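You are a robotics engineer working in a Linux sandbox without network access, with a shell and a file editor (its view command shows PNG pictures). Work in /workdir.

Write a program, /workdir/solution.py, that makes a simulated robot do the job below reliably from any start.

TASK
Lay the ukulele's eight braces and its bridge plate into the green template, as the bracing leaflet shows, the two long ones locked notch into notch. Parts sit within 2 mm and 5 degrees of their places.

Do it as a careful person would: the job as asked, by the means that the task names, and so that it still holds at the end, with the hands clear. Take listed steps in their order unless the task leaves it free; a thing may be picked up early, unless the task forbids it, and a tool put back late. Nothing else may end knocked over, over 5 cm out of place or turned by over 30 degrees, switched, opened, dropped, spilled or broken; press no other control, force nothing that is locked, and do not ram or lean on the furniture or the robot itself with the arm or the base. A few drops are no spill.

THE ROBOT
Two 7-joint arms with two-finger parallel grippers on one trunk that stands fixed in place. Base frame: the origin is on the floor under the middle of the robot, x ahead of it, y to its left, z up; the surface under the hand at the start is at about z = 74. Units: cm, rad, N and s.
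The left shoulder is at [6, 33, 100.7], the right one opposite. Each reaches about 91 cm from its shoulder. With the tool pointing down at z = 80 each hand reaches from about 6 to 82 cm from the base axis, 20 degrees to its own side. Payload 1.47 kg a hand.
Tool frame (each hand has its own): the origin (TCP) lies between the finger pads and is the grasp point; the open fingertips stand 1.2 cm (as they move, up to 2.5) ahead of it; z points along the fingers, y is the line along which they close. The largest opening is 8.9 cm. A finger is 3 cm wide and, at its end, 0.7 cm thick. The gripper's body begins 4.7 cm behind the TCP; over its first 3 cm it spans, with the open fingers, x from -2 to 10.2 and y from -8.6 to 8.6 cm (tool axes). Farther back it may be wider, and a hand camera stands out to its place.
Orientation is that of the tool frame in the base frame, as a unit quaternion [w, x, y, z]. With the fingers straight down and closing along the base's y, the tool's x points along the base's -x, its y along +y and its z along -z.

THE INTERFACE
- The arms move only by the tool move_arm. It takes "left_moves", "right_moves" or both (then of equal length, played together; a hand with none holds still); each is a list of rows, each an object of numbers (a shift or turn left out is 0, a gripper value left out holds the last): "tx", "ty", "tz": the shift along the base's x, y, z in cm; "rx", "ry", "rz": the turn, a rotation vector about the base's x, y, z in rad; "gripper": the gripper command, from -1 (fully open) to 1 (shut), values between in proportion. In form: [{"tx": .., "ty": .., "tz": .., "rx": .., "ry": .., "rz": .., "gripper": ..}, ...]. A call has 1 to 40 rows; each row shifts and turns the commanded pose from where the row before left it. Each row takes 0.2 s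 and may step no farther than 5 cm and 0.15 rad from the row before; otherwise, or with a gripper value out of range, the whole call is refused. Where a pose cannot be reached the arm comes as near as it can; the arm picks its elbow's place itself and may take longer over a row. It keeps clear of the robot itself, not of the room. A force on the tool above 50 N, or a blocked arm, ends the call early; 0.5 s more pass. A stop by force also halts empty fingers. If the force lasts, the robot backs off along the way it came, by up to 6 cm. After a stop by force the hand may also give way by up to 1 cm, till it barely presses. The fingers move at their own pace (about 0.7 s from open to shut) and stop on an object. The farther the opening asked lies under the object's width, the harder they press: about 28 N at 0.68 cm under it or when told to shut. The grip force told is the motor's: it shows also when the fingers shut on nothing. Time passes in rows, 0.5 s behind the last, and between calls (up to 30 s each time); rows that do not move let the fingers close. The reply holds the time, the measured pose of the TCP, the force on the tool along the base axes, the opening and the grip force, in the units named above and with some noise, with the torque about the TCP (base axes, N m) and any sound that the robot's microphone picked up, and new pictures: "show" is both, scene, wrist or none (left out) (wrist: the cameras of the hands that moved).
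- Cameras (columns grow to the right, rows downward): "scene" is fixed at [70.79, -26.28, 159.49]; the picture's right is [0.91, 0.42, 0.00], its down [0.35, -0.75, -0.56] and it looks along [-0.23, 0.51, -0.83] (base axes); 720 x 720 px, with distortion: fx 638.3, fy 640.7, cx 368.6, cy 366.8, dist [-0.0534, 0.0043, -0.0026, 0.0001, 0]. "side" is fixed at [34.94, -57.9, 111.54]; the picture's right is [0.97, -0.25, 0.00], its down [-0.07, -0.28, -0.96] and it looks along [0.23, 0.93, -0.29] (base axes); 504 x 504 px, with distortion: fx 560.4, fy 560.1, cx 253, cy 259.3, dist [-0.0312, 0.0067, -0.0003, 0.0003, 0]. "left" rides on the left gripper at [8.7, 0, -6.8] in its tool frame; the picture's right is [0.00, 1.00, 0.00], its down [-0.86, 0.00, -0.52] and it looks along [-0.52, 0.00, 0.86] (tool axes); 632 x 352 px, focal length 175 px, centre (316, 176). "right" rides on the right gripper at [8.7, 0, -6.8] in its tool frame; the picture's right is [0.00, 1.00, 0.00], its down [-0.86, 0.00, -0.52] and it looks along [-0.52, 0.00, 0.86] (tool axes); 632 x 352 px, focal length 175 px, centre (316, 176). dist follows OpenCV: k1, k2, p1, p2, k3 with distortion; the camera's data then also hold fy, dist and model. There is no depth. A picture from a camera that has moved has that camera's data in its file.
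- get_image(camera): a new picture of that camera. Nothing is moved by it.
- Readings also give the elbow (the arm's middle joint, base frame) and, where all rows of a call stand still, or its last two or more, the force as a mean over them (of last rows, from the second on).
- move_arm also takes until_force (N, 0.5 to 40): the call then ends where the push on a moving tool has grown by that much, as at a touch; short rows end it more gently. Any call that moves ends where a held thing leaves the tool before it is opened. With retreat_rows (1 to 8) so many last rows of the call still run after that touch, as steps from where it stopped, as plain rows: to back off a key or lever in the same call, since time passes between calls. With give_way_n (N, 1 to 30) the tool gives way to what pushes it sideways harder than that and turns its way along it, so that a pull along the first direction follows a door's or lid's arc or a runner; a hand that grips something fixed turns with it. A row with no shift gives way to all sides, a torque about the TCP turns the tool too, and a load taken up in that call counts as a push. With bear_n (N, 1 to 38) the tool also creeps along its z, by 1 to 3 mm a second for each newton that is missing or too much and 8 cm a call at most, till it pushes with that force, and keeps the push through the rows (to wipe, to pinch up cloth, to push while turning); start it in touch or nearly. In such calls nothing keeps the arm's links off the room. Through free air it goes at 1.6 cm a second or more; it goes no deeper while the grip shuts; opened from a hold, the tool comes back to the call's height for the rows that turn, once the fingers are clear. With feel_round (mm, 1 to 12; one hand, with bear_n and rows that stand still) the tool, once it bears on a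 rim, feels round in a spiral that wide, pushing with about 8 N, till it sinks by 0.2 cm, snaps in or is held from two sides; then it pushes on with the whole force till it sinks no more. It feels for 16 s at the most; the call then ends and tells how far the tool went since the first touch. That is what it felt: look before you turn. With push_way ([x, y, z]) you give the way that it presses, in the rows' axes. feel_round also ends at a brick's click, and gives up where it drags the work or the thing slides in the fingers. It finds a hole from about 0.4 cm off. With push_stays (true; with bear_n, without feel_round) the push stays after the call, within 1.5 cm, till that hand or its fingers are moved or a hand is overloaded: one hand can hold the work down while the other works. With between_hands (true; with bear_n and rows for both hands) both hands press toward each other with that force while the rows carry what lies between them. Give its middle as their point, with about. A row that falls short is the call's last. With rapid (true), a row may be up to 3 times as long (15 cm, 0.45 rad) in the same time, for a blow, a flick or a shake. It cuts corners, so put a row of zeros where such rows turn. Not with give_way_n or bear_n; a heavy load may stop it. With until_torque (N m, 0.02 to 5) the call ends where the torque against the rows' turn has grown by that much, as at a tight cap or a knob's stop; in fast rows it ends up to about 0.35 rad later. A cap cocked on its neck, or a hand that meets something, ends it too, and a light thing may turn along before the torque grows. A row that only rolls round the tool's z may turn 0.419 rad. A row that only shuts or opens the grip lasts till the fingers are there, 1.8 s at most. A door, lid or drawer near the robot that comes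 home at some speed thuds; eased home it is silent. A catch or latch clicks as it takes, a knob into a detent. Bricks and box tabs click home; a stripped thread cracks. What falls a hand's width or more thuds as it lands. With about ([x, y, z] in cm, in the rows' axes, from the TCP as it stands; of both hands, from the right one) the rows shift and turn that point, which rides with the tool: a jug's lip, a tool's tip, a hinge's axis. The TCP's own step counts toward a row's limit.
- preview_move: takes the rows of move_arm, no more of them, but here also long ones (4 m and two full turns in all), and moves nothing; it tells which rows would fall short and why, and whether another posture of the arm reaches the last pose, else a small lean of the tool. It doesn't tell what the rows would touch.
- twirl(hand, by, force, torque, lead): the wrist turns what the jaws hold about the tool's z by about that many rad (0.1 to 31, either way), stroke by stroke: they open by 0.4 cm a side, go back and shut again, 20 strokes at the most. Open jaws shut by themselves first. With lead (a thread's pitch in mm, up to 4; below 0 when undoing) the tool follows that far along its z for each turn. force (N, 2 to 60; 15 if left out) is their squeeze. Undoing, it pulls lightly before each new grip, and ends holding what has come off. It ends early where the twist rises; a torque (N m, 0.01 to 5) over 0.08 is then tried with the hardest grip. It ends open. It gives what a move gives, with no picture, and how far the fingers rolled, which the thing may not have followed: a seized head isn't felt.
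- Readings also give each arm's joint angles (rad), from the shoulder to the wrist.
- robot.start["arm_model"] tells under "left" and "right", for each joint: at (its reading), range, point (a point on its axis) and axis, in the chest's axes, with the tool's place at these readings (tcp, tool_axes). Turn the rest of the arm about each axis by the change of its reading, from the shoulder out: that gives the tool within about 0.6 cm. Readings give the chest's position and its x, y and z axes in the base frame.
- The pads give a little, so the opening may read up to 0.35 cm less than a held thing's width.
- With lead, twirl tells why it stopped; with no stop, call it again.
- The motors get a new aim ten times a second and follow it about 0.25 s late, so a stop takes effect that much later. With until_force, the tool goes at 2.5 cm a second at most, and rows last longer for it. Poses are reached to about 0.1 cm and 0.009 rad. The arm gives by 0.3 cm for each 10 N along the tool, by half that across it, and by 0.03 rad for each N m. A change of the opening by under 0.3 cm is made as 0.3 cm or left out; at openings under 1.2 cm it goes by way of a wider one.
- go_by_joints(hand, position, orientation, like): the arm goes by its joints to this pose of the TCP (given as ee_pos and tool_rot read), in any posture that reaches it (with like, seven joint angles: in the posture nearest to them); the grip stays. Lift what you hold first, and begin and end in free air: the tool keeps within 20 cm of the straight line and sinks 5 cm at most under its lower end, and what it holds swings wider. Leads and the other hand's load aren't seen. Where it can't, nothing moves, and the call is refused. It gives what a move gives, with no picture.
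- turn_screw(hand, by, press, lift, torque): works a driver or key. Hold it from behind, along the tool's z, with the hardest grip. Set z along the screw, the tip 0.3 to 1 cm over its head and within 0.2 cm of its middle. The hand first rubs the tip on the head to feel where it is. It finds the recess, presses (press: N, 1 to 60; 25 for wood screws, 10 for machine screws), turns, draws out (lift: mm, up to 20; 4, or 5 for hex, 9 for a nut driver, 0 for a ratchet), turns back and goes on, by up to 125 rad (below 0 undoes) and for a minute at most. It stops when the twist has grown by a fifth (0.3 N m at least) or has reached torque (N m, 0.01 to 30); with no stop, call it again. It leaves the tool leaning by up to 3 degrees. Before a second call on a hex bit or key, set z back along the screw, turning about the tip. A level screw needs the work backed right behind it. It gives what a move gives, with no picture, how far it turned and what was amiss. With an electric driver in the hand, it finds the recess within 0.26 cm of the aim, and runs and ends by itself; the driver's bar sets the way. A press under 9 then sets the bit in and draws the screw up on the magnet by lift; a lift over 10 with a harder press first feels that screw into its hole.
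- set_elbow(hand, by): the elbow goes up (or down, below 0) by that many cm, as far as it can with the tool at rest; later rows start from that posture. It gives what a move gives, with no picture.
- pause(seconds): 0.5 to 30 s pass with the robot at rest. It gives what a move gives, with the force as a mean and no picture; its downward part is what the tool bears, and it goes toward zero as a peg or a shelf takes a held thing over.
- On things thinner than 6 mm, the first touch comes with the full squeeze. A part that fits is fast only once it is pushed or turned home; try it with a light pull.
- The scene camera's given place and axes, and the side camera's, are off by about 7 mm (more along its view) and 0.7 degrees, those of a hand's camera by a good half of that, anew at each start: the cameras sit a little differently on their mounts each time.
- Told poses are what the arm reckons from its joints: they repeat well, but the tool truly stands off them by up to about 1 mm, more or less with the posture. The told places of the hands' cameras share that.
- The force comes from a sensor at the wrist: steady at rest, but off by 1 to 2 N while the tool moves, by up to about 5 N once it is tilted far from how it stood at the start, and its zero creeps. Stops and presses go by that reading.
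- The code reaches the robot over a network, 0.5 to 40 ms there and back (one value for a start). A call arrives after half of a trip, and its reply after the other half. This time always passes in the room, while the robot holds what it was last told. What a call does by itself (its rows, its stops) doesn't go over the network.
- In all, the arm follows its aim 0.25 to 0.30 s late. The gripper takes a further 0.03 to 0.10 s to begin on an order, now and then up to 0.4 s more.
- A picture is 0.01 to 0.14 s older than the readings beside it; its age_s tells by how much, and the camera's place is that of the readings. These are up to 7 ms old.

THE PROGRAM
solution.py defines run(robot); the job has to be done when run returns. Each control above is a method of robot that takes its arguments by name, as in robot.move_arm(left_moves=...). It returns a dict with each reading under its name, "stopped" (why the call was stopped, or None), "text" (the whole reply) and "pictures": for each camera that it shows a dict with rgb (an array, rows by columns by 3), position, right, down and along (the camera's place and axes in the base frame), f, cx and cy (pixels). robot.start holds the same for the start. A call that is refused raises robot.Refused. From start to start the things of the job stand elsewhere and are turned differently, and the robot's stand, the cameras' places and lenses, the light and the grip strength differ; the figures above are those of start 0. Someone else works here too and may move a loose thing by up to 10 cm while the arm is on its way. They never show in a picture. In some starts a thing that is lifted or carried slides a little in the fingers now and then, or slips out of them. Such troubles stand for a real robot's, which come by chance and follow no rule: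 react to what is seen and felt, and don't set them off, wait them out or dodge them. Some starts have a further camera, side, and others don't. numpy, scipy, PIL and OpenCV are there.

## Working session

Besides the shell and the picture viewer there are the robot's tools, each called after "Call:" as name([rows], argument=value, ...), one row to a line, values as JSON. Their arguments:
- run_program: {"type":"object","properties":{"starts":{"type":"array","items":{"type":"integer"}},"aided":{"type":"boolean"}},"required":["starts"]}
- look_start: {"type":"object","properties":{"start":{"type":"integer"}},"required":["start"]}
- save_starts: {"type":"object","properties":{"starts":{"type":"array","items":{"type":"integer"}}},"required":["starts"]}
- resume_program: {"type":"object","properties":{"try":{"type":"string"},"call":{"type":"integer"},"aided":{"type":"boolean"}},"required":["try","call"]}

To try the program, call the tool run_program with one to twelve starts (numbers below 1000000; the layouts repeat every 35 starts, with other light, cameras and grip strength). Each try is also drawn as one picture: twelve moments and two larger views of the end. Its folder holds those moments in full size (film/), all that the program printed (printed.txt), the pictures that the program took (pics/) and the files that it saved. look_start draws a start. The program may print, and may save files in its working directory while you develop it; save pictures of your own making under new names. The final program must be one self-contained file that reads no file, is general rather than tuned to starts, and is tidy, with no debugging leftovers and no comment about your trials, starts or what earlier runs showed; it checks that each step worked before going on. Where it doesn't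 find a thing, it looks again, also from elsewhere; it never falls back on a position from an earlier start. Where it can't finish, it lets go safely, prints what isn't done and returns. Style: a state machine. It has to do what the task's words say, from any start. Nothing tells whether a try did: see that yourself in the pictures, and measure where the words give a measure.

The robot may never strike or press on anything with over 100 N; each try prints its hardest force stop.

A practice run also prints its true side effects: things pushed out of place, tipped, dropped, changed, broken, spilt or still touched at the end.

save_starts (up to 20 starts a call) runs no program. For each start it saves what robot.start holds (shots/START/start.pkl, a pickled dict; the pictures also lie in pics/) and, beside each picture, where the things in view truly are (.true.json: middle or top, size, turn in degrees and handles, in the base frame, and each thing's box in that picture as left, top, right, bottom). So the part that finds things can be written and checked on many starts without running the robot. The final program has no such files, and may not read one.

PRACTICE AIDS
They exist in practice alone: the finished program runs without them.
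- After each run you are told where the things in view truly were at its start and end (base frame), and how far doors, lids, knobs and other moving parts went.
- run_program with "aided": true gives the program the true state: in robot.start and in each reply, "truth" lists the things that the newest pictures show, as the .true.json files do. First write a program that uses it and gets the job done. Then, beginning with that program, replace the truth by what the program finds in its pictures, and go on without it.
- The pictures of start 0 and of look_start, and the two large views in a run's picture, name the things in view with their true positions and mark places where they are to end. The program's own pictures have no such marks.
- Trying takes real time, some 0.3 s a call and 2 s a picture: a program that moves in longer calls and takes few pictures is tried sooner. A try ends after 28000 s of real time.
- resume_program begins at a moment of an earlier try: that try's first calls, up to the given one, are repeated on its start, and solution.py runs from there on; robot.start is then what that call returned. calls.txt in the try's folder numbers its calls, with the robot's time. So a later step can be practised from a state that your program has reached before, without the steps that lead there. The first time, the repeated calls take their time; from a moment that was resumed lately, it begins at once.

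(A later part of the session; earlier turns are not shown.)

```bash
cd /workdir; cat src/a_head.py src/b_model.py src/c_arm.py
```

```text
"""Lays the ukulele's braces and bridge plate into the green template."""
from collections import Counter
from copy import copy
from dataclasses import dataclass, replace
from functools import lru_cache
from itertools import product

import cv2
import numpy as np
from scipy.spatial.transform import Rotation

rad = np.radians
UP = np.array([0.0, 0.0, 1.0])
DOWN = np.diag([-1.0, 1.0, -1.0])


def turn(vector):
    return Rotation.from_rotvec(vector).as_matrix()


def turn_of(matrix):
    return Rotation.from_matrix(matrix).as_rotvec()


def about_z(angle):
    return turn([0.0, 0.0, angle])


def wrap(angle, period=2 * np.pi):
    return (angle + period / 2) % period - period / 2


def unit(angle):
    return np.array([np.cos(angle), np.sin(angle)])


def at(xy, z):
    return np.array([xy[0], xy[1], z], float)


# ---------------------------------------------------------------- the kit
# Template frame: origin where the two long slots cross, v toward the neck, heights from its top.

SLOT_DEPTH = 0.38
SLOT_PLAY = 0.05               # on each side of a part
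TEMPLATE_OVER_TABLE = 2.26
BOARD_OVER_TABLE = 1.6
BOARD = (-13.9, 13.9, -20.05, 17.7, 3.0)     # u from, to; v from, to; corner radius
NOTCH_AT = -2.0                # along a cross brace, from its middle


@dataclass(frozen=True)
class Kind:
    name: str
    length: float
    width: float
    height: float
    end_height: float
    scallop: float             # length of each carved end
    grip_height: float         # of the fingertips over the part's underside
    short_side: float = 0.0    # of the trapezoid plate, which lies toward its +y
    notch: str = ""

    @property
    def handed(self):
        """Whether a half turn makes a difference."""
        return bool(self.notch or self.short_side)

    def top(self, s):
        rise = np.clip((self.length / 2 - np.abs(s)) / self.scallop, 0, 1)
        return self.end_height + (self.height - self.end_height) * rise ** 2

    def corners(self, play=0.0):
        a, b = self.length / 2 + play, self.width / 2 + play
        if self.short_side:
            return np.array([[-a - 1.4 * play, -b], [a + 1.4 * play, -b],
                             [self.short_side / 2 + 0.4 * play, b], [-self.short_side / 2 - 0.4 * play, b]])
        return np.array([[-a, -b], [a, -b], [a, b], [-a, b]])


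LOWER = Kind("lower cross brace", 21.0, 0.7, 1.5, 0.35, 3.5, 0.5, notch="top")
UPPER = Kind("upper cross brace", 21.0, 0.7, 1.5, 0.35, 3.5, 0.5, notch="under")
NECK = Kind("neck brace", 10.4, 1.4, 0.8, 0.45, 3.0, 0.33)
TRANSVERSE = Kind("transverse bar", 15.8, 0.9, 1.6, 0.4, 3.5, 0.5)
PLATE = Kind("bridge plate", 10.8, 2.4, 0.4, 0.4, 1.0, 0.0, short_side=6.0)
LONG_TONE = Kind("long tone bar", 14.0, 0.6, 1.3, 0.4, 3.2, 0.5)
SHORT_TONE = Kind("short tone bar", 10.0, 0.6, 1.2, 0.4, 3.2, 0.5)
FINGER = Kind("finger brace", 3.6, 0.6, 1.0, 0.45, 1.35, 0.42)
REST = Kind("plate rest", 5.4, 4.0, 0.8, 0.8, 1.0, 0.0)


@dataclass(frozen=True)
class Slot:
    kind: Kind
    u: float
    v: float
    angle: float
    side: int = 1              # the wall, along the part's y, that the part is laid against

    def corners(self):
        return self.kind.corners(SLOT_PLAY) @ about_z(self.angle)[:2, :2].T + [self.u, self.v]


SLOTS = (                      # in the leaflet's order
    Slot(LOWER, 1.414, -1.414, rad(-45), side=-1),
    Slot(UPPER, -1.414, -1.414, rad(225)),
    Slot(NECK, 0.0, 13.66, 0.0),
    Slot(TRANSVERSE, 0.0, 10.96, 0.0),
    Slot(PLATE, 0.0, -5.786, 0.0),
    Slot(LONG_TONE, -0.4, -10.97, rad(-14)),
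    Slot(SHORT_TONE, -0.6, -14.37, rad(-14)),
    Slot(FINGER, 7.43, -3.79, rad(225)),
    Slot(FINGER, -7.43, -3.79, rad(-45)),
)


@dataclass
class Frame:
    """A place and axes in the base frame."""
    origin: np.ndarray
    axes: np.ndarray

    @staticmethod
    def level(xy, z, yaw):
        return Frame(at(xy, z), about_z(yaw))

    @property
    def yaw(self):
        return float(np.arctan2(self.axes[1, 0], self.axes[0, 0]))

    def out(self, points):
        return points @ self.axes.T + self.origin

    def into(self, points):
        return (points - self.origin) @ self.axes

    def then(self, inner):
        return Frame(self.out(inner.origin), self.axes @ inner.axes)

    def relative(self, other):
        return Frame(self.into(other.origin), self.axes.T @ other.axes)

    def inverse(self):
        return Frame(-self.origin @ self.axes, self.axes.T)

    def nudged(self, six):
        return self.then(Frame(np.array(six[:3], float), turn(six[3:])))

    def half_turned(self):
        return self.nudged([0, 0, 0, 0, 0, np.pi])


def rim(corners, spacing, margin=0.0):
    """Points along a polygon's sides, with the outward normals there."""
    points, normals = [], []
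    for a, b in zip(corners, np.roll(corners, -1, axis=0)):
        length = np.linalg.norm(b - a)
        d = (b - a) / length
        s = np.linspace(margin, length - margin, max(3, int(length / spacing)))
        points.append(a + s[:, None] * d)
        normals.append(np.tile([d[1], -d[0]], (len(s), 1)))
    return np.vstack(points), np.vstack(normals)


def outside(corners, points):
    """Distance of points outside a convex polygon (less at its corners, below 0 within)."""
    d = np.roll(corners, -1, axis=0) - corners
    normals = np.stack([d[:, 1], -d[:, 0]], 1) / np.linalg.norm(d, axis=1)[:, None]
    return (points[..., :2] @ normals.T - np.sum(corners * normals, 1)).max(-1)


def outside_board(template, points):
    u0, u1, v0, v1, radius = BOARD
    q = template.into(points)[..., :2] - [(u0 + u1) / 2, (v0 + v1) / 2]
    q = np.abs(q) - [(u1 - u0) / 2 - radius, (v1 - v0) / 2 - radius]
    return np.linalg.norm(np.maximum(q, 0), axis=-1) + np.minimum(q.max(-1), 0) - radius


def flat(points, z=0.0):
    return np.concatenate([points, np.broadcast_to(np.asarray(z, float), points.shape[:-1])[..., None]], -1)


# ---------------------------------------------------------------- the arms

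SHOULDER = {"left": np.array([6.0, 33.0, 100.7]), "right": np.array([6.0, -33.0, 100.7])}
WRIST_MIDDLE = -np.pi          # tool yaw less the arm's heading, with the last joint at zero
WRIST_RANGE = rad(155)
CAMERA_ON_TOOL = np.array([8.7, 0.0, -6.8])
GIVE = 0.03                    # cm for each N along the tool
ARM_REACH = 64.0               # shoulder to wrist joint, not quite stretched


def heading(hand, p):
    return np.arctan2(p[1] - SHOULDER[hand][1], p[0] - SHOULDER[hand][0])


def wound(hand, p, yaw):
    """The same yaw, in the winding that the last joint allows at p."""
    middle = heading(hand, p) + WRIST_MIDDLE
    return middle + wrap(yaw - middle)


def attitude(yaw, tilt=(0.0, 0.0)):
    """Tool axes for a yaw and a lean (about the tool's x and y) off straight down."""
    return about_z(yaw) @ DOWN @ turn([tilt[0], tilt[1], 0.0])


def yaw_and_tilt(axes):
    lean = np.cross(-UP, axes[:, 2])
    lean *= np.arccos(np.clip(-axes[2, 2], -1, 1)) / max(np.linalg.norm(lean), 1e-9)
    upright = turn(-lean) @ axes
    return np.arctan2(-upright[1, 0], -upright[0, 0]), (upright.T @ lean)[:2]


def pose_of(frame):
    return (frame.origin, *yaw_and_tilt(frame.axes))


def between(a, b, t):
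    """The pose at that share of the way from a to b. The lean changes evenly in the base's axes."""
    p, yaw = (u + t * (v - u) for u, v in zip(a[:2], b[:2]))
    leans = [attitude(pose[1])[:, :2] @ pose[2] for pose in (a, b)]
    return p, yaw, (leans[0] + t * (leans[1] - leans[0])) @ attitude(yaw)[:, :2]


def in_reach(hand, p, yaw, tilt=(0.0, 0.0), slack=0.0):
    if abs(wrap(yaw - heading(hand, p) - WRIST_MIDDLE)) > WRIST_RANGE:
        return False
    axis = attitude(yaw, tilt)[:, 2]
    flange = p - 24.7 * axis - SHOULDER[hand]
    across = flange - (flange @ axis) * axis
    wrist = flange - 7.6 * across / np.linalg.norm(across)
    span = np.linalg.norm(wrist)
    if not 28.0 < span < ARM_REACH + slack:
        return False
    rise = np.arcsin(wrist[2] / span) + np.arccos(min(1.0, (span ** 2 - 346) / (59.5 * span)))
    return np.cos(rise) > -0.2                   # the upper arm does not lean far back


def grip_for(opening):
    return float(np.clip(1.0 - opening / 4.44, -1.0, 1.0))


def tip_ahead(opening):
    """How far the fingertips stand ahead of the TCP."""
    return float(np.interp(opening, [0, 1.1, 1.8, 2.6, 4.4, 8.9], [2.43, 2.50, 2.53, 2.51, 2.36, 1.22]))


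class Arm:
    """One arm, moved to absolute poses. Keeps track of the commanded pose."""

    def __init__(self, robot, hand):
        self.robot, self.hand = robot, hand
        self.camera_error = np.zeros(6)
        self.white_balance = np.ones(3, np.float32)
        self.read(robot.start)
        self.resync()

    def read(self, reply):
        self.reply = reply
        w, x, y, z = reply[self.hand + "_tool_rot"]
        self.R = Rotation.from_quat([x, y, z, w]).as_matrix()
        self.p = np.array(reply[self.hand + "_ee_pos"], float)
        self.force = np.array(reply.get(self.hand + "_mean force", reply[self.hand + "_ft_force"]), float)
        self.opening = reply[self.hand + "_opening"]
        self.joints = np.array(reply[self.hand + "_joint angles"], float)

    def resync(self):
        """Takes the measured pose as the commanded one."""
        yaw, self.tilt = yaw_and_tilt(self.R)
        self.aim, self.yaw = self.p.copy(), wound(self.hand, self.p, yaw)

    @property
    def frame(self):
        return Frame(self.p, self.R)

    @property
    def pose(self):
        return self.aim, self.yaw, self.tilt

    def rows(self, p, yaw, tilt, step):
        swing = np.hypot(yaw - self.yaw, np.linalg.norm(attitude(yaw, tilt)[:, 2] - attitude(self.yaw, self.tilt)[:, 2]))
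        n = max(1, int(np.ceil(max(np.linalg.norm(p - self.aim) / step, swing / 0.12))))
        while True:
            axes = [attitude(*between(self.pose, (p, yaw, tilt), t)[1:]) for t in np.linspace(0, 1, n + 1)]
            turns = [turn_of(b @ a.T) for a, b in zip(axes, axes[1:])]
            if np.linalg.norm(turns, axis=1).max() < 0.145:
                break
            n += 1
        keys = ("tx", "ty", "tz", "rx", "ry", "rz")
        rows = [dict(zip(keys, map(float, np.r_[(p - self.aim) / n, by]))) for by in turns]
        self.aim, self.yaw, self.tilt = p, yaw, tilt
        return rows

    def send(self, rows, **options):
        """Plays the rows. False where the move was stopped on its way."""
        for first in range(0, len(rows), 40):
            last = first + 40 >= len(rows)
            extra = {k: v for k, v in options.items() if last or k != "show"}
            self.read(self.robot.move_arm(**{self.hand + "_moves": rows[first:first + 40]}, **extra))
            if self.reply["stopped"] or "out of reach" in self.reply["text"]:
                aim = self.pose
                self.resync()
                if "on the row's line" in self.reply["text"]:
                    way = np.array([rows[0][key] for key in ("tx", "ty", "tz")])
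                    self.aim, self.yaw, self.tilt = aim[0] + way * (way @ (self.p - aim[0])) / (way @ way), *aim[1:]
                    if "bear_n" in options:
                        self.aim[2] = self.p[2]
                return False
        if "bear_n" in options:
            self.aim[2] = self.p[2] - GIVE * options["bear_n"]
        return True

    def off_aim(self):
        """How far the tool stands from its commanded pose, as the shift of a point 12 cm out."""
        return max(np.linalg.norm(self.p - self.aim), 12 * np.linalg.norm(turn_of(self.R.T @ attitude(self.yaw, self.tilt))))

    def move(self, *poses, step=4.0, opening=None, rest=0, **options):
        """Goes through poses (position, yaw, tilt); what a pose leaves out stays."""
        rows = []
        for pose in poses:
            p, yaw, tilt = (tuple(pose) + (None, None))[:3]
            p = np.array(p, float)
            rows += self.rows(p, self.yaw if yaw is None else wound(self.hand, p, yaw),
                              self.tilt if tilt is None else np.array(tilt, float), step)
        rows += [{} for _ in range(rest)]
        if opening is not None:
            rows[0]["gripper"] = grip_for(opening)
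        return self.send(rows, **options)

    def shift(self, by, **options):
        return self.move((self.aim + by,), **options)

    def set_opening(self, opening, **options):
        return self.send([{"gripper": grip_for(opening)}, {}], **options)

    def askew(self):
        return abs(self.joints[2]) > 0.25

    def set_posture(self, p, yaw, tilt=(0.0, 0.0)):
        """Goes to a pose by the joints, with the elbow upright and the wrist unwound."""
        side = 1.0 if self.hand == "right" else -1.0
        twist = wrap(yaw - heading(self.hand, p) - WRIST_MIDDLE)
        like = [side * heading(self.hand, p), 0.1, 0.0, 1.9, 0.0, 1.1, -side * twist]
        x, y, z, w = Rotation.from_matrix(attitude(yaw, tilt)).as_quat()
        try:
            self.read(self.robot.go_by_joints(hand=self.hand, position=[float(v) for v in p],
                                              orientation=[float(v) for v in (w, x, y, z)],
                                              like=[float(v) for v in like]))
        except self.robot.Refused:
            return
        self.aim, self.yaw, self.tilt = np.array(p, float), wound(self.hand, p, yaw), np.array(tilt, float)
        if self.off_aim() > 0.3:
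            self.resync()
```

```bash
cd /workdir; cat src/d_view.py src/e_parts.py
```

```text
# ---------------------------------------------------------------- pictures

def sample(image, pixels):
    pixels = np.asarray(pixels, np.float32)
    return cv2.remap(image, pixels[..., 0], pixels[..., 1], cv2.INTER_LINEAR, borderMode=cv2.BORDER_CONSTANT)


class View:
    """A picture of a hand's camera, with the pose that it was taken from."""

    def __init__(self, arm):
        picture = arm.reply["pictures"][arm.hand]
        self.arm = arm
        self.raw = np.asarray(picture["rgb"])
        self.f = picture["f"]
        self.centre = np.array([picture["cx"], picture["cy"]]) - 0.5
        u, _, vt = np.linalg.svd(np.stack([picture["right"], picture["down"], picture["along"]], 1))
        self.told = Frame(np.array(picture["position"], float), u @ vt)
        self.tool = arm.frame
        self.clear = self.past_fingers(arm.opening)

    @property
    def camera(self):
        return self.told.nudged(self.arm.camera_error)

    @property
    def rgb(self):
        gains = self.arm.white_balance
        return np.minimum(self.raw.astype(np.float32) * gains, 255 * gains.min())

    def project(self, points, camera=None):
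        q = (camera or self.camera).into(points)
        return self.f * q[..., :2] / np.maximum(q[..., 2:], 0.05) + self.centre

    def past_fingers(self, opening):
        """1 where the hand itself is not in the way."""
        clear = np.ones(self.raw.shape[:2], np.uint8)
        tip, half = tip_ahead(opening), opening / 2
        pieces = ([(1.6, half, tip), (1.6, half + 0.8, tip), (1.7, half, tip - 4.5), (1.7, half + 1.0, tip - 4.5)],
                  [(1.7, half, tip - 1.1), (1.7, half + 1.5, tip - 1.1), (2.1, half, tip - 4.5), (2.1, half + 2, tip - 4.2)],
                  [(2.1, half + 2.0, tip - 3.6), (2.1, half, tip - 3.6), (2.1, 0.5, -4.7), (2.1, 5.6 + 0.4 * half, -4.7)])
        for side in (-1, 1):
            for piece in pieces:
                points = np.array([(x * sign, y * side, z) for x, y, z in piece for sign in (-1, 1)])
                hull = cv2.convexHull(self.project(self.tool.out(points)).round().astype(np.int32))
                cv2.fillConvexPoly(clear, hull, 0)
        clear[305:] = 0
        clear[[0, -1]] = clear[:, [0, -1]] = 0
        return cv2.erode(clear, np.ones((5, 5), np.uint8)).astype(np.float32)

    def covered(self, points):
        """1 where the convex body with these corners covers the picture."""
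        q = self.camera.into(points)
        near, far = q[q[:, 2] < 1.0], q[q[:, 2] >= 1.0]
        cuts = [a + (far - a) * ((1.0 - a[2]) / (far[:, 2:] - a[2])) for a in near]
        mask = np.zeros(self.clear.shape, np.uint8)
        if len(far):
            pixels = self.project(self.camera.out(np.vstack([far, *cuts])))
            cv2.fillConvexPoly(mask, cv2.convexHull(pixels.round().astype(np.int32)), 1)
        return mask

    def without(self, parts):
        """The same view, less what these parts hide."""
        view = copy(self)
        for part in parts:
            view.clear = view.clear * (1 - cv2.dilate(self.covered(part.points()), np.ones((7, 7), np.uint8)))
        return view

    def sees(self, pixels):
        return sample(self.clear, pixels) > 0.99


class Plan:
    """A grid on a level plane, onto which views are laid."""

    def __init__(self, x0, x1, y0, y1, z, cell):
        self.corner, self.cell = np.array([x0, y0]), cell
        self.points = flat(np.stack(np.meshgrid(np.arange(x0, x1, cell), np.arange(y0, y1, cell)), -1), z)

    def place(self, pixels):
        return self.corner + np.asarray(pixels) * self.cell

    def paint(self, views):
        """Colours from the nearest view that sees each cell, and where any does."""
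        colours = np.zeros(self.points.shape, np.float32)
        nearest = np.full(self.points.shape[:2], np.inf)
        for view in views:
            pixels = view.project(self.points)
            way = self.points - view.camera.origin
            cost = np.linalg.norm(way, axis=-1) + np.linalg.norm(way[..., :2], axis=-1)
            better = view.sees(pixels) & (cost < nearest)
            colours[better] = sample(view.rgb, pixels)[better]
            nearest[better] = cost[better]
        return colours, np.isfinite(nearest)


def hues(rgb):
    """Red over green and green over blue, as logarithms: both 0 on the grey table."""
    r, g, b = np.moveaxis(np.log(rgb + 6.0), -1, 0)
    return r - g, g - b


def edge_steps(image, pixels, normals, reach):
    """Where along each normal the image falls most steeply, and by how much."""
    t = np.arange(-reach - 1, reach + 1.01, 0.25)
    along = normals[:, ::-1] * [-1, 1]
    lines = pixels[:, None] + t[None, :, None] * normals[:, None]
    profile = sum(sample(image, lines + s * along[:, None]) for s in (-0.7, 0, 0.7)) / 3
    fall, t = profile[:, :-4] - profile[:, 4:], t[2:-2]
    best = np.argmax(fall[:, 2:-2], 1) + 2
    steepest = fall[np.arange(len(pixels)), best]
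    weight = np.clip(fall - 0.4 * steepest[:, None], 0, None) * (np.abs(t - t[best][:, None]) <= 1.5)
    return (weight * t).sum(1) / (weight.sum(1) + 1e-9), steepest


def picture_normals(view, points, normals, tangents):
    """Pixels of edge points, the edges' normals in the picture, and pixels per cm along these."""
    pixels = view.project(points)
    along = view.project(points + 0.01 * tangents) - pixels
    across = (view.project(points + 0.01 * normals) - pixels) / 0.01
    n = along[:, ::-1] * [1, -1] / (np.linalg.norm(along, axis=1)[:, None] + 1e-12)
    scale = np.sum(n * across, 1)
    return pixels, n * np.where(scale < 0, -1, 1)[:, None], np.abs(scale)


def solve(residuals, x, spread, tolerance, rounds=3):
    """Robust least squares, with each unknown held near 0 by its spread."""
    for _ in range(rounds):
        r = residuals(x)
        jacobian = np.stack([(residuals(x + 1e-5 * e) - r) / 1e-5 for e in np.eye(len(x))], 1)
        weight = 1 / (tolerance ** 2 + r ** 2)
        x = x - np.linalg.solve(jacobian.T @ (jacobian * weight[:, None]) + np.diag(spread ** -2.0),
                                jacobian.T @ (weight * r) + x / spread ** 2)
    return x


# ---------------------------------------------------------------- finding the template

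def find_template(view, z, yaws=rad(np.arange(-180, 180, 2.0))):
    """Rough pose of the template, by the pattern of its slots; None if it is not in the view."""
    plan = Plan(20, 100, -30, 70, z, 0.25)
    colours, seen = plan.paint([view])
    green = (np.clip(-hues(colours)[0], -0.4, 0.7) * seen).astype(np.float32)
    best = (0.15, None)
    for yaw in yaws:
        slots = np.zeros((145, 145), np.uint8)
        for slot in SLOTS:
            corners = slot.corners() @ about_z(yaw)[:2, :2].T / plan.cell + 72
            cv2.fillConvexPoly(slots, (corners * 16).round().astype(np.int32), 1, shift=4)
        around = cv2.dilate(slots, np.ones((5, 5), np.uint8)) - slots
        pattern = (around / around.sum() - slots / slots.sum()).astype(np.float32)
        _, score, _, where = cv2.minMaxLoc(cv2.matchTemplate(green, pattern, cv2.TM_CCORR))
        if score > best[0]:
            best = (score, Frame.level(plan.place(np.add(where, 72)), z, yaw))
    return best[1]


def slot_edges(view, template, slots, reach):
    """The edges of the slots' pale floors in a view: template points, pixels found, normals."""
    points, normals, spans = [], [], []
    for slot in slots:
        corners = slot.corners()
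        p, n = rim(corners, 0.2, 0.15)
        alone = np.all([outside(other.corners(), p) > 0.45 for other in SLOTS if other is not slot], 0)
        points.append(p[alone])
        normals.append(n[alone])
        spans.append(np.ptp(corners @ n[alone].T, axis=0))
    p, n, span = flat(np.vstack(points)), flat(np.vstack(normals)), np.concatenate(spans)
    way = p - template.into(view.camera.origin)
    slope = np.sum(way * n, 1) / -way[:, 2]
    p[slope > 0, 2] = -0.33                      # on a far side the floor ends at the wall's foot
    pixels, m, scale = picture_normals(view, template.out(p), n @ template.axes.T, np.cross(UP, n) @ template.axes.T)
    offset, step = edge_steps(view.rgb[..., 0], pixels, m, reach)
    found = view.sees(pixels[None])[0] & (step > 8) & ((span - 0.33 * np.abs(slope)) * scale > 2.5)
    found &= np.linalg.norm(way[:, :2], axis=1) < -1.6 * way[:, 2]
    return p[found], (pixels + offset[:, None] * m)[found], m[found]


def fit_template(view, template, slots, spread, reaches):
    """The template as it appears in one view, and the edge points that agree with it."""
    x = np.zeros(7)
    for reach in reaches:
        p, q, m = slot_edges(view, template.nudged(x[:6]), slots, reach)

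        def residuals(x):
            return np.sum((view.project(template.nudged(x[:6]).out(p)) - q) * m, 1) + x[6]

        x = solve(residuals, x, np.r_[spread, 0.3], reach / 4)
    good = np.abs(residuals(x)) < 0.7
    return template.nudged(x[:6]), (p[good], q[good], m[good])


def calibrate(views, template, spread):
    """Fits one camera's mounting and the template's pose to the views; None if they disagree."""
    arm, edges = views[0].arm, []
    for view in views:
        rough = find_template(view, template.origin[2], template.yaw + rad(np.arange(-4, 4.1)))
        if rough is not None:
            found = fit_template(view, rough, SLOTS, [0.3, 0.3, 0.5, 0.02, 0.02, 0.02], (3, 3, 2, 2, 1.5))[1]
            if len(found[0]) > 150:
                edges.append((view, *found))
    if 2 * len(edges) < len(views):
        return None

    def residuals(x):
        frame = template.nudged(x[6:12])
        return np.concatenate([np.sum((view.project(frame.out(p), view.told.nudged(x[:6])) - q) * m, 1)
                               for view, p, q, m in edges]) + x[12]

    x = np.zeros(13)
    for tolerance in (5.0, 1.0):
        x = solve(residuals, x, np.r_[[0.5] * 3, [0.012] * 3, spread, 0.3], tolerance)
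    if np.median(np.abs(residuals(x))) > 0.7:
        return None
    arm.camera_error = x[:6]
    return template.nudged(x[6:12])


# ---------------------------------------------------------------- finding the parts

@lru_cache(None)
def edges_of(kind):
    """Points on a part's edges: places, tangents, and the normals of the two faces that meet there."""
    if kind.short_side or kind is REST:
        shape, depths, axes = kind.corners(), (0.0, kind.height), np.eye(3)
    else:
        s = kind.length / 2 - kind.scallop * np.linspace(0, 1, 4)
        s = np.r_[s, -s[::-1]]
        shape = np.vstack([[[s[-1], 0], [s[0], 0]], np.stack([s, kind.top(s)], 1)])
        depths, axes = (-kind.width / 2, kind.width / 2), np.eye(3)[[0, 2, 1]]
    p, n = rim(shape, 0.22, 0.1)
    pieces = [(flat(p, depth), np.cross(UP, flat(n)), flat(n), np.tile(UP * side, (len(p), 1)))
              for depth, side in zip(depths, (-1, 1))]
    sides = flat(np.roll(shape, -1, axis=0) - shape)
    normals = np.cross(sides, UP) / np.linalg.norm(sides, axis=1)[:, None]
    for share in np.linspace(0.25, 0.75, 6):
        pieces.append((flat(shape, depths[0] + share * (depths[1] - depths[0])), np.tile(UP, (len(shape), 1)),
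                       normals, np.roll(normals, 1, axis=0)))
    return tuple(np.vstack(column) @ axes for column in zip(*pieces))


@dataclass(eq=False)
class Part:
    """A thing as seen. Its frame has the origin in the middle of the underside and x along it."""
    kind: Kind
    frame: Frame
    score: float = 0.0         # the share of its outline that the picture bears out
    ends: tuple = (None, None)  # the same for each end, where in view
    notch_known: bool = False

    def certainty(self, ends_needed):
        ends = sorted((end for end in self.ends if end is not None), reverse=True)
        ends += [0.0] * (ends_needed - len(ends))
        return self.score * (0.5 + 0.5 * min(ends, default=1.0))

    @property
    def middle(self):
        return self.frame.out(UP * self.kind.height / 2)

    @property
    def upright(self):
        return self.frame.axes[2, 2] > 0.9

    def points(self):
        return self.frame.out(edges_of(self.kind)[0])

    def distance(self, points):
        """How far points are from the part; below 0 within it."""
        x, y, z = np.moveaxis(self.frame.into(points), -1, 0)
        if self.kind is REST:
            beside = np.maximum(np.abs(np.abs(x) - 2.0) - 0.7, np.abs(y) - REST.width / 2)
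        else:
            beside = outside(self.kind.corners(), np.stack([x, y], -1))
        return np.maximum(beside, np.maximum(z - self.kind.top(x), -z))

    def half_turned(self):
        return replace(self, frame=self.frame.half_turned())


def tint(view, kind):
    """High on the part, 0 on the table and below 0 on the template, in light and in shade."""
    r, g, b = np.moveaxis(view.rgb, -1, 0)
    return (1.5 * (r - 1.6 * g + 0.6 * b) if kind is PLATE else r - b) / (r + b + 25)


def outline(view, part, top_face):
    """The part's outline in a view, or that of its top face: its own points, their pixels, the
    outward normals there, and which points lie against the background."""
    p, tangents, n1, n2 = edges_of(part.kind)
    way = part.frame.into(view.camera.origin) - p
    way /= np.linalg.norm(way, axis=1)[:, None]
    facing1, facing2 = np.sum(way * n1, 1) > 0, np.sum(way * n2, 1) > 0
    keep = outer = facing1 != facing2
    away = n1 + n2
    if top_face:
        up1, up2 = n1 @ part.frame.axes[2] > 0.6, n2 @ part.frame.axes[2] > 0.6
        keep = (up1 != up2) & np.where(up1, facing1, facing2)
        away = np.where(outer[:, None], away, np.where(up1[:, None], n2, n1))
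    keep = keep & (np.abs(np.sum(way * tangents, 1)) < 0.93) & (np.sum(n1 * n2, 1) < 0.7)
    turned = part.frame.axes.T
    pixels, m, _ = picture_normals(view, part.frame.out(p[keep]), away[keep] @ turned, tangents[keep] @ turned)
    return p[keep], pixels, m, outer[keep]


def fit_outline(views, masks, part, spread, reaches, top_face):
    """Moves a part's model onto its coloured outline, or onto the rim of its bright top face."""
    colours = [tint(view, part.kind) for view in views]
    bleed = 0.0 if top_face else 0.7             # pixels by which colour runs over an edge
    x = np.zeros(7)
    for reach in reaches:
        guess, edges = replace(part, frame=part.frame.nudged(x[:6])), []
        for view, colour, mask in zip(views, colours, masks):
            p, pixels, m, outer = outline(view, guess, top_face)
            if not len(p):
                continue
            image = view.rgb[..., 0] if top_face else colour
            offset, step = edge_steps(image, pixels + bleed * m, m, reach)
            found = pixels + (offset[:, None] + bleed) * m
            within, beyond = (sample(image, (found + d * m)[None])[0] for d in (-1.5, 2.0))
            if top_face:
                plain = (beyond < 0.85 * within) & (sample(colour, (found - 1.5 * m)[None])[0] > 0.02)
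            else:
                plain = (step > 0.02) & (within > 0.06) & (beyond < 0.6 * within)
            seen = view.sees(pixels[None])[0] & (sample(mask, (pixels + 1.5 * m)[None])[0] > 0.99)
            edges.append((view, p[seen], found[seen], m[seen], plain[seen]))
        if sum(len(edge[1]) for edge in edges) < 10:
            return replace(part, score=0.0)
        plain = np.concatenate([edge[4] for edge in edges])

        def residuals(x):
            frame = part.frame.nudged(x[:6])
            return plain * (bleed + x[6] + np.concatenate([np.sum((view.project(frame.out(p)) - q) * m, 1)
                                                           for view, p, q, m, _ in edges]))

        x = solve(residuals, x, np.r_[spread, 0.15], reach / 3)
    along = np.concatenate([edge[1][:, 0] for edge in edges]) / (part.kind.length / 2)
    tip = 0.7 if part.kind is PLATE else 0.995
    agrees = plain & (np.abs(residuals(x)) < np.where(np.abs(along) > tip, 2.0, 1.1))
    ends = [float(agrees[where].mean()) if where.sum() > 1 else None for where in (along > tip, along < -tip)]
    score = agrees.mean() * min(1.0, 1.8 - abs(x[6]))
    return replace(part, frame=part.frame.nudged(x[:6]), score=float(score), ends=tuple(ends))


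def fit_part(views, part, spread, reaches, masks=None):
    """The better of the fits by brightness and by colour. spread is in the part's own axes."""
    masks = masks or [view.clear for view in views]
    fit = fit_outline(views, masks, part, spread, reaches, part.kind is not PLATE)
    if part.kind is PLATE or fit.certainty(0) > 0.8:
        return fit
    return max(fit, fit_outline(views, masks, part, spread, reaches, False), key=lambda one: one.certainty(0))


ON_A_LEVEL = np.array([0.5, 0.5, 1e-4, 1e-5, 1e-5, 0.1])


def blobs(view, mask, z):
    """Wood-coloured patches within the mask: (reddish, middle, yaw, length) of each."""
    x, y, height = view.camera.origin - z * UP
    plan = Plan(x - 1.4 * height, x + 1.4 * height, y - 1.4 * height, y + 1.4 * height, z, 0.125)
    pixels = view.project(plan.points)
    seen = sample(mask, pixels) > 0.99
    colours = cv2.GaussianBlur(sample(view.rgb, pixels), (0, 0), 1.0)
    red, yellow = hues(colours)
    bright = cv2.morphologyEx(np.log(colours[..., 0] + 6), cv2.MORPH_TOPHAT, np.ones((17, 17), np.uint8))
    plate = seen & (red > 0.15) & (yellow < 0.5 * red)
    plate = cv2.morphologyEx(plate.astype(np.uint8), cv2.MORPH_OPEN, np.ones((4, 4), np.uint8))
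    wood = ((yellow > 0.18) & (red + yellow > 0.3)) | ((bright > 0.25) & (yellow > 0.06))
    wood &= seen & (yellow < 0.9) & (cv2.dilate(plate, np.ones((19, 19), np.uint8)) == 0)
    tops = cv2.morphologyEx((wood & (bright > 0.25)).astype(np.uint8), cv2.MORPH_CLOSE, np.ones((3, 3), np.uint8))
    for reddish, patches in ((True, plate), (False, wood.astype(np.uint8)), (False, tops)):
        for contour in cv2.findContours(patches, cv2.RETR_EXTERNAL, cv2.CHAIN_APPROX_NONE)[0]:
            middle, size, angle = cv2.minAreaRect(contour)
            yaw = rad(angle) + (np.pi / 2 if size[1] > size[0] else 0)
            if cv2.contourArea(contour) * plan.cell ** 2 > 0.8:
                yield reddish, plan.place(middle), yaw, max(size) * plan.cell


def notch_side(view, part, notch):
    """Evidence, in a view from the side, for a notch toward the part's -x (above 0) or +x (below 0)."""
    line, image = np.array([0.0, 0.0, part.kind.height]), np.log(view.rgb[..., 0] + 6)
    if notch == "under":
        side = np.sign(part.frame.into(view.camera.origin)[1])
        line, image = np.array([0.0, side * part.kind.width / 2, 0.4]), 5 * tint(view, part.kind)
    along = np.arange(-1.2, 1.21, 0.1)
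    pixels = view.project(part.frame.out(line + np.add.outer([NOTCH_AT, -NOTCH_AT], along)[..., None] * [1, 0, 0]))
    if not view.sees(pixels).all():
        return 0.0
    values = sample(image, pixels)
    beside = np.minimum(values[:, along < -0.65].mean(1), values[:, along > 0.65].mean(1))
    dips = beside - np.sort(values[:, np.abs(along) < 0.45])[:, :4].mean(1)
    return float(max(dips[0], 0) - max(dips[1], 0))


def overlap(a, b):
    """Whether two parts, seen from above, claim the same ground."""
    def spine(part):
        return part.frame.out(np.linspace(-0.45, 0.45, 40)[:, None] * [part.kind.length, 0, 0])
    return min(outside(one.kind.corners(), one.frame.into(spine(other))).min() for one, other in ((a, b), (b, a))) < 0.1


def rest_under(view, plate):
    """Whether the pale bars of the rest stick out from under the plate."""
    bars = np.array([(x, y, 0.0) for x in np.linspace(-3.2, 3.2, 33) for y in (-1.65, 1.65)])
    yellow = hues(sample(view.rgb, view.project(plate.frame.out(bars))[None])[0])[1]
    return (yellow > 0.17).mean() > 0.15


def find_parts(views, room, kinds):
    """The parts that stand on the table, as far as the views show them."""
    found = []
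    for view in views:
        mask, here = room.table_mask(view), []
        for reddish, middle, yaw, length in blobs(view, mask, room.table + 0.6):
            if any(part.certainty(2) > 0.85 and part.distance(at(middle, room.table + 0.2)) < 1.0 for part in here):
                continue
            for kind in kinds:
                if reddish != (kind is PLATE) or not -1.0 - 1.5 * reddish < length - kind.length < 1.6:
                    continue
                for z, way in product((0.0, REST.height), (0, np.pi)) if reddish else [(0.0, 0.0)]:
                    guess = Part(kind, Frame.level(middle, room.table + z, yaw + way))
                    part = fit_part([view], guess, ON_A_LEVEL, (5, 3, 2), [mask])
                    if not reddish or rest_under(view, part) == (z > 0):
                        here.append(part)
        found += [(part.certainty(2) - 0.01 * np.linalg.norm((part.middle - view.camera.origin)[:2]), part)
                  for part in here if part.certainty(2) > (0.55 if part.kind is PLATE else 0.72)]
    parts = []
    for _, part in sorted(found, key=lambda entry: -entry[0]):
        if not any(overlap(part, other) for other in parts):
            parts.append(part)
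    return parts
```

```bash
cd /workdir; cat src/f_room.py src/g_plan.py
```

```text
# ---------------------------------------------------------------- the room

LEAFLET = (12.4, 21.0, 26.5)   # how far its top leans back, half its width, its height


def find_leaflet(views, template, z):
    """The middle of the leaflet's foot, by the contrast along its white border; None if unseen."""
    back, half, height = LEAFLET
    rise = np.array([back, 0.0, height]) / np.hypot(back, height)
    border = [(np.array([0.0, y, 0.0]), rise, np.array([-1.0, 0, 0])) for y in np.linspace(1 - half, half - 1, 8)]
    for side, s in product((np.array([0.0, -1, 0]), np.array([0.0, 1, 0])), np.linspace(0.7, 12.0, 8)):
        border.append((s * rise + half * side, -side, side))
    whites = [np.log(view.rgb.min(-1) + 6) for view in views]
    colourful = [np.log(view.rgb.max(-1) + 6) - white for view, white in zip(views, whites)]

    def search(feet, yaws, gap):
        marks = np.vstack([[p + gap * inward, p + gap * outward, p + 1.2 * outward] for p, inward, outward in border])
        places, best = feet.points.reshape(-1, 1, 3), (0.05, None)
        for yaw in yaws:
            total = weight = 0.0
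            for view, white, colour in zip(views, whites, colourful):
                pixels = view.project(places + marks @ about_z(yaw).T)
                shape = (len(places), len(border), 3)
                seen = view.sees(pixels).reshape(shape).all(-1)
                grey = sample(colour, pixels).reshape(shape).max(-1) < 0.2
                values = sample(white, pixels).reshape(shape)
                total = total + np.clip(values[..., 0] - values[..., 1:].max(-1), -0.3, 0.3) * seen * grey
                weight = weight + seen
            foot, right, left = (total / np.maximum(weight, 1)).reshape(-1, 3, 8).mean(2).T
            score = (foot + right + left + np.minimum(right, left)) / 4
            if score.max() > best[0]:
                best = (score.max(), Frame(places[score.argmax(), 0], about_z(yaw)))
        return best[1]

    x, y, _ = template.origin
    rough = search(Plan(x + 12, x + 22, y - 20, y + 15, z, 0.4), rad(np.arange(-4, 4.1, 2)), 0.5)
    if rough is None:
        return None
    x, y, _ = rough.origin
    return search(Plan(x - 1, x + 1, y - 1, y + 1, z, 0.1), rough.yaw + rad(np.arange(-2, 2.1, 0.5)), 0.2) or rough


def find_wall(view, template, z):
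    """The y at which the grey table ends at the wall; None if the view does not show it."""
    x, y, _ = template.origin
    plan = Plan(x - 25, x + 25, y + 20, y + 50, z, 0.25)
    colours, seen = plan.paint([view])
    rows = np.flatnonzero(seen.mean(1) > 0.7)
    warm = np.array([np.percentile(sum(hues(colours[row][seen[row]])), 20) for row in rows])
    steps = [np.median(warm[i:i + 12]) + warm[i] - np.median(warm[i - 12:i]) - warm[i - 1]
             for i in range(12, len(warm) - 5)]
    if not steps or max(steps) < 0.1:
        return None
    return float(plan.place([0, rows[12 + int(np.argmax(steps))]])[1])


@dataclass
class Room:
    """The fixed things round the job."""
    template: Frame
    wall: float                # y of the table's edge at the wall on the left
    leaflet: Frame

    @property
    def table(self):
        return self.template.origin[2] - TEMPLATE_OVER_TABLE

    def table_mask(self, view):
        """1 where a view shows the table, and not the hand, the board, the leaflet or the walls."""
        u0, u1, v0, v1, radius = BOARD
        ring = np.array([unit(a) for a in rad(np.arange(0, 360, 15) + 0.01)])
        ring = ring * (radius + 0.1) + np.where(ring > 0, [u1 - radius, v1 - radius], [u0 + radius, v0 + radius])
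        board = np.vstack([flat(ring, z - TEMPLATE_OVER_TABLE) for z in (0.0, BOARD_OVER_TABLE)])
        back, half, height = LEAFLET
        leaflet = np.array([(x, y, z) for x, z in ((-0.3, 0), (back, height + 0.5), (back + 8, 0))
                            for y in (-half - 0.4, half + 0.4)])
        table = np.array([(x, y, self.table) for x in (22.0, 96.0) for y in (self.wall - 90, self.wall - 0.2)])
        hidden = view.covered(self.template.out(board)) | view.covered(self.leaflet.out(leaflet))
        return view.clear * view.covered(table) * (1 - hidden)

    def clearance(self, points, things):
        """The least distance of the points from the board, the wall, the leaflet and the things."""
        beside, over = outside_board(self.template, points), points[..., 2] - self.table
        x, y, z = np.moveaxis(self.leaflet.into(points), -1, 0)
        back, half, height = LEAFLET
        face = (z * back - x * height) / np.hypot(back, height)
        gaps = [np.maximum(beside, over - BOARD_OVER_TABLE),
                np.maximum(beside + 0.6, over - TEMPLATE_OVER_TABLE),
                self.wall + 0.35 - points[..., 1],
                np.maximum(np.maximum(face, np.abs(y) - half), z - height) - 0.4]
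        return float(min(gap.min() for gap in gaps + [thing.distance(points) for thing in things]))


# ---------------------------------------------------------------- choosing grasps

def block(xs, ys, zs):
    return np.array(list(product(xs, ys, zs)), float)


def finger_points(opening):
    """The fingertips, in the tool frame."""
    tip, half = tip_ahead(opening), opening / 2
    return block(np.linspace(-1.5, 1.5, 7), (-half - 0.7, -half, half, half + 0.7), (tip, tip - 0.6))


@lru_cache(None)
def hand_points(opening):
    """The surface of the hand with its camera, in the tool frame."""
    tip, half = tip_ahead(opening), opening / 2
    across, widest = np.linspace(-1.5, 1.5, 5), 5.1 + 0.8 * half
    pieces = [finger_points(opening)]
    for y, z in ((half + 1.3, tip - 1.2), (half + 1.3, tip - 2.4), (half + 1.7, tip - 3.8),
                 ((half + 1.7 + widest) / 2, tip - 5.0), (widest, tip - 6.2), (widest, tip - 7.5)):
        pieces.append(block(across, (-y, y), (z,)))
    pieces.append(block((-2.2, 2.2), (-5.3, 0, 5.3), (-4.7, -8.0)))
    pieces.append(block((-5.7,), (-2.5, 2.5), (-7.5, -13.0)))
    pieces.append(block((7.0, 10.6), (-2.3, 2.3), (-5.0, -9.0)))
    pieces += [flat(np.array([5.6 * unit(a) for a in rad(np.arange(0, 360, 30))]), z) for z in (-13.0, -19.0, -26.0)]
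    return np.vstack(pieces)


@dataclass
class Grasp:
    hand: str
    p: np.ndarray
    yaw: float
    tilt: tuple
    opening: float
    direct: bool = False       # whether the part can go from it straight into its slot

    @property
    def frame(self):
        return Frame(self.p, attitude(self.yaw, self.tilt))

    @property
    def pose(self):
        return self.p, self.yaw, self.tilt

    def lookout(self, room, part):
        """A pose short of the grasp, with the camera as nearly over the part's end as there is room for."""
        ahead = self.frame.axes[:, 0] * [1, 1, 0]
        ahead /= np.linalg.norm(ahead)
        p = self.backed_off(LOOK_FROM)
        short = (self.frame.axes @ CAMERA_ON_TOOL + p) @ ahead + 0.5 - (part.points() @ ahead).max()
        for share in (1.0, 0.6, 0.3):
            there = replace(self, p=p - share * max(short, 0.0) * ahead)
            if in_reach(self.hand, *there.pose) and there.clearance(room, []) > min(1.0, self.clearance(room, [])):
                return there
        return replace(self, p=p)

    def backed_off(self, by):
        return self.p - by * self.frame.axes[:, 2]

    def reachable(self):
        return all(in_reach(self.hand, self.backed_off(by), self.yaw, self.tilt) for by in (0.0, LOOK_FROM))

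    def clearance(self, room, things):
        return room.clearance(self.frame.out(hand_points(round(self.opening, 1))), things)

    def carried(self, source, target):
        """The same hold on a part that has gone from one level frame to another."""
        return replace(self, p=target.out(source.into(self.p)), yaw=self.yaw + target.yaw - source.yaw)


LOOK_FROM = 4.5                # how far back along its fingers the hand looks before it grasps


def plumb_grasp(part, hand, flip, along, gap, aside=0.0, higher=0.0):
    """Straight down across the part, with a gap on either side."""
    opening = part.kind.width + 2 * gap
    p = part.frame.out(np.array([along, aside, part.kind.grip_height + higher + tip_ahead(opening)]))
    return Grasp(hand, p, part.frame.yaw + flip * np.pi, (0.0, 0.0), opening)


def leaning_grasp(part, hand, yaw, tilt, along, gap, lowest):
    """The fingers round the part at a lean, their lowest corner that high over its underside.

    None where too little of the part comes between them."""
    axes, points, opening = attitude(yaw, tilt), part.points(), part.kind.width + 2 * gap
    shares = np.linspace(0, 1, 6)[:, None, None]
    points = (points + shares * (flat(points[:, :2], part.frame.origin[2]) - points)).reshape(-1, 3)
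    corner = np.array([-np.clip(4 * axes[2, 0], -1.2, 1.2), 0.0, tip_ahead(opening)])
    p = part.frame.out(np.array([along, 0.0, 0.3])) - axes @ corner
    for _ in range(3):
        short = part.frame.origin[2] + lowest - (finger_points(opening) @ axes[2]).min() - p[2]
        p = p + UP * short
        q = (points - p) @ axes
        q = q[(np.abs(q[:, 0]) < 1.6) & (q[:, 2] < tip_ahead(opening) + 0.1)]
        if len(q) < 4:
            return None
        opening = max(np.ptp(q[:, 1]), part.kind.width) + 2 * gap
        p = p + axes[:, 1] * (q[:, 1].max() + q[:, 1].min()) / 2
    p[2] = part.frame.origin[2] + lowest - (finger_points(opening) @ axes[2]).min()
    q = (points - p) @ axes
    deep = q[(np.abs(q[:, 0]) < 1.4) & (q[:, 2] < tip_ahead(opening) - min(0.3, part.kind.height / 2))]
    sides = part.frame.into(deep @ axes.T + p)[:, 1]
    if len(deep) < 4 or np.ptp(sides) < 0.9 * part.kind.width:
        return None
    return Grasp(hand, p, yaw, tilt, float(opening))


def places_along(kind):
    """Where along a part it may be held, the best first."""
    limit = 0.3 if kind in (PLATE, FINGER) else kind.length / 2 - kind.scallop + 0.3 + (kind is NECK)
    places = [s for s in np.arange(-7.0, 7.1, 0.5) if abs(s) <= limit]
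    return sorted((s for s in places if not (kind.notch and abs(s - NOTCH_AT) < 1.0)), key=abs)


def seat_of(room, slot):
    return room.template.then(Frame.level((slot.u, slot.v), -SLOT_DEPTH, slot.angle))


def seating(room, part, grasp, slot, laid):
    """The level frame in which the left hand, holding the part so, can lay it into the slot."""
    seat, best = seat_of(room, slot), None
    for frame in [seat] + [seat.half_turned()] * (not part.kind.handed):
        there = grasp.carried(part.frame, frame)
        points = there.frame.out(hand_points(round(part.kind.width + 2 * RELEASE_GAP, 1)))
        twist = abs(wrap(there.yaw - heading("left", there.p) - WRIST_MIDDLE))
        if there.reachable() and all(other.distance(points).min() > 0.3 for other in laid):
            best = min(best or (np.inf, None), (twist, frame), key=lambda entry: entry[0])


RELEASE_GAP = 0.35


def direct_grasp(room, part, slot, things, laid):
    """A plumb grasp by the left hand that also suits the slot."""
    if not part.upright:
        return None
    spare = max(0.0, part.kind.height - part.kind.grip_height - 0.55)
    options = []
    for (gap, need, cost), along, flip in product(((0.6, 0.35, 0), (0.4, 0.25, 3), (0.27, 0.14, 6)),
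                                                  places_along(part.kind), (0, 1)):
        for aside, higher in ((0, 0), (0, spare), (0.1, spare), (-0.1, spare)):
            options.append((cost + abs(along) + 3 * higher + 10 * abs(aside), gap, need, along, flip, aside, higher))
    others = [thing for thing in things if thing.kind is not REST or part.kind is not PLATE]
    for _, gap, need, along, flip, aside, higher in sorted(options):
        grasp = plumb_grasp(part, "left", flip, along, gap, aside, higher)
        if grasp.reachable() and grasp.clearance(room, others) > need and seating(room, part, grasp, slot, laid):
            return replace(grasp, direct=True)
    return None


def any_grasp(room, part, things):
    """The least leaning grasp, by either hand, that will do to move the part somewhere better."""
    options = []
    lows = (0.0,) if part.kind is PLATE else (0.15, 0.45)
    for roll, pitch, turned in product(range(-30, 31, 5), range(-48, 49, 8), range(-30, 31, 10)):
        for gap, need, cost in ((0.5, 0.3, 0), (0.28, 0.12, 12)):
            options.append((abs(roll) + 0.4 * abs(pitch) + 0.7 * abs(turned) + cost, roll, pitch, turned, gap, need))
    for _, roll, pitch, turned, gap, need in sorted(options):
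        for hand, flip in product(("right", "left"), (0, 1)):
            yaw, tilt = part.frame.yaw + flip * np.pi + rad(turned), (rad(roll), rad(pitch))
            axes = attitude(yaw, tilt)
            for along in places_along(part.kind):
                rough = Grasp(hand, part.frame.out(np.array([along, 0.0, 0.8])) - 2.5 * axes[:, 2], yaw, tilt, 1.2)
                if along % 1 or not in_reach(hand, rough.p, yaw, tilt, 1.5) or rough.clearance(room, []) < -1.5:
                    continue
                for lowest in lows:
                    grasp = leaning_grasp(part, hand, yaw, tilt, along, gap, lowest)
                    others = [thing for thing in things if thing.kind is not REST or part.kind is not PLATE]
                    if grasp and grasp.reachable() and grasp.clearance(room, others) > need:
                        return grasp
    return None


def clear_route(room, arm, goal, load):
    """Poses by which the hand and its load get to the goal pose, clear of the room on the way."""
    points = hand_points(round(arm.opening, 1))
    if load is not None:
        points = np.vstack([points, load.points()[::5]])
    start = arm.pose
    goal = (goal[0], wound(arm.hand, goal[0], goal[1]), np.array(goal[2], float))
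    lowest = min((points @ attitude(*pose[1:])[2]).min() for pose in (start, goal))
    height = max(goal[0][2], room.template.origin[2] + CARRY_OVER_TEMPLATE + (load is None) - lowest)
    start = (at(start[0], max(start[0][2], height)), *start[1:])
    end = (at(goal[0], height), *goal[1:])
    hub = at(room.template.out(np.array(HUB[arm.hand])), height)
    routes = [[end], [(start[0], *end[1:]), end], [(end[0], *start[1:]), end],
              [(hub, *start[1:]), (hub, *end[1:]), end]]

    def clearance(route):
        least = np.inf
        for a, b in zip([start] + route, route):
            for t in np.linspace(0, 1, 2 + int(np.linalg.norm(b[0] - a[0]) / 2 + abs(b[1] - a[1]) / 0.1)):
                p, yaw, tilt = between(a, b, t)
                least = min(least, room.clearance(p + points @ attitude(yaw, tilt).T, []),
                            9 if in_reach(arm.hand, p, yaw, tilt, 0.7) else -0.2)
        return least

    enough = min(1.5, clearance([start]), room.clearance(end[0] + points @ attitude(*end[1:]).T, [])) - 0.1
    return [start] + max(routes, key=lambda route: min(clearance(route), enough)) + [goal]


CARRY_OVER_TEMPLATE = 2.0
HUB = {"left": (-10.0, 0.0, 0.0), "right": (-12.0, -28.0, 0.0)}


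def parking_place(room, part, held, hand, slot, things, laid):
    """Where on the open table the hand can put the part down for a direct grasp."""
    spots = [room.template.out(np.array([u, v, -TEMPLATE_OVER_TABLE]))
             for u in np.arange(-32.0, -3.0, 3.0) for v in np.arange(-35.0, 22.0, 3.0)]
    options = [(np.linalg.norm(spot - part.frame.origin) + 6 * abs(angle), tuple(spot), angle)
               for spot in spots for angle in rad(np.arange(-180, 180, 30))]
    for _, spot, angle in sorted(options):
        there = Part(part.kind, Frame.level(spot, room.table, part.frame.yaw + angle))
        tool = there.frame.then(held.frame.inverse())
        grasp = Grasp(hand, *pose_of(tool), part.kind.width + 1.5)
        if grasp.reachable() and room.clearance(there.points(), things) > 2.5 and grasp.clearance(room, things) > 1.5:
            if in_reach("left", there.middle + 3 * UP, np.pi, slack=-3.0) and direct_grasp(room, there, slot, things, laid):
                return there
    return None
```

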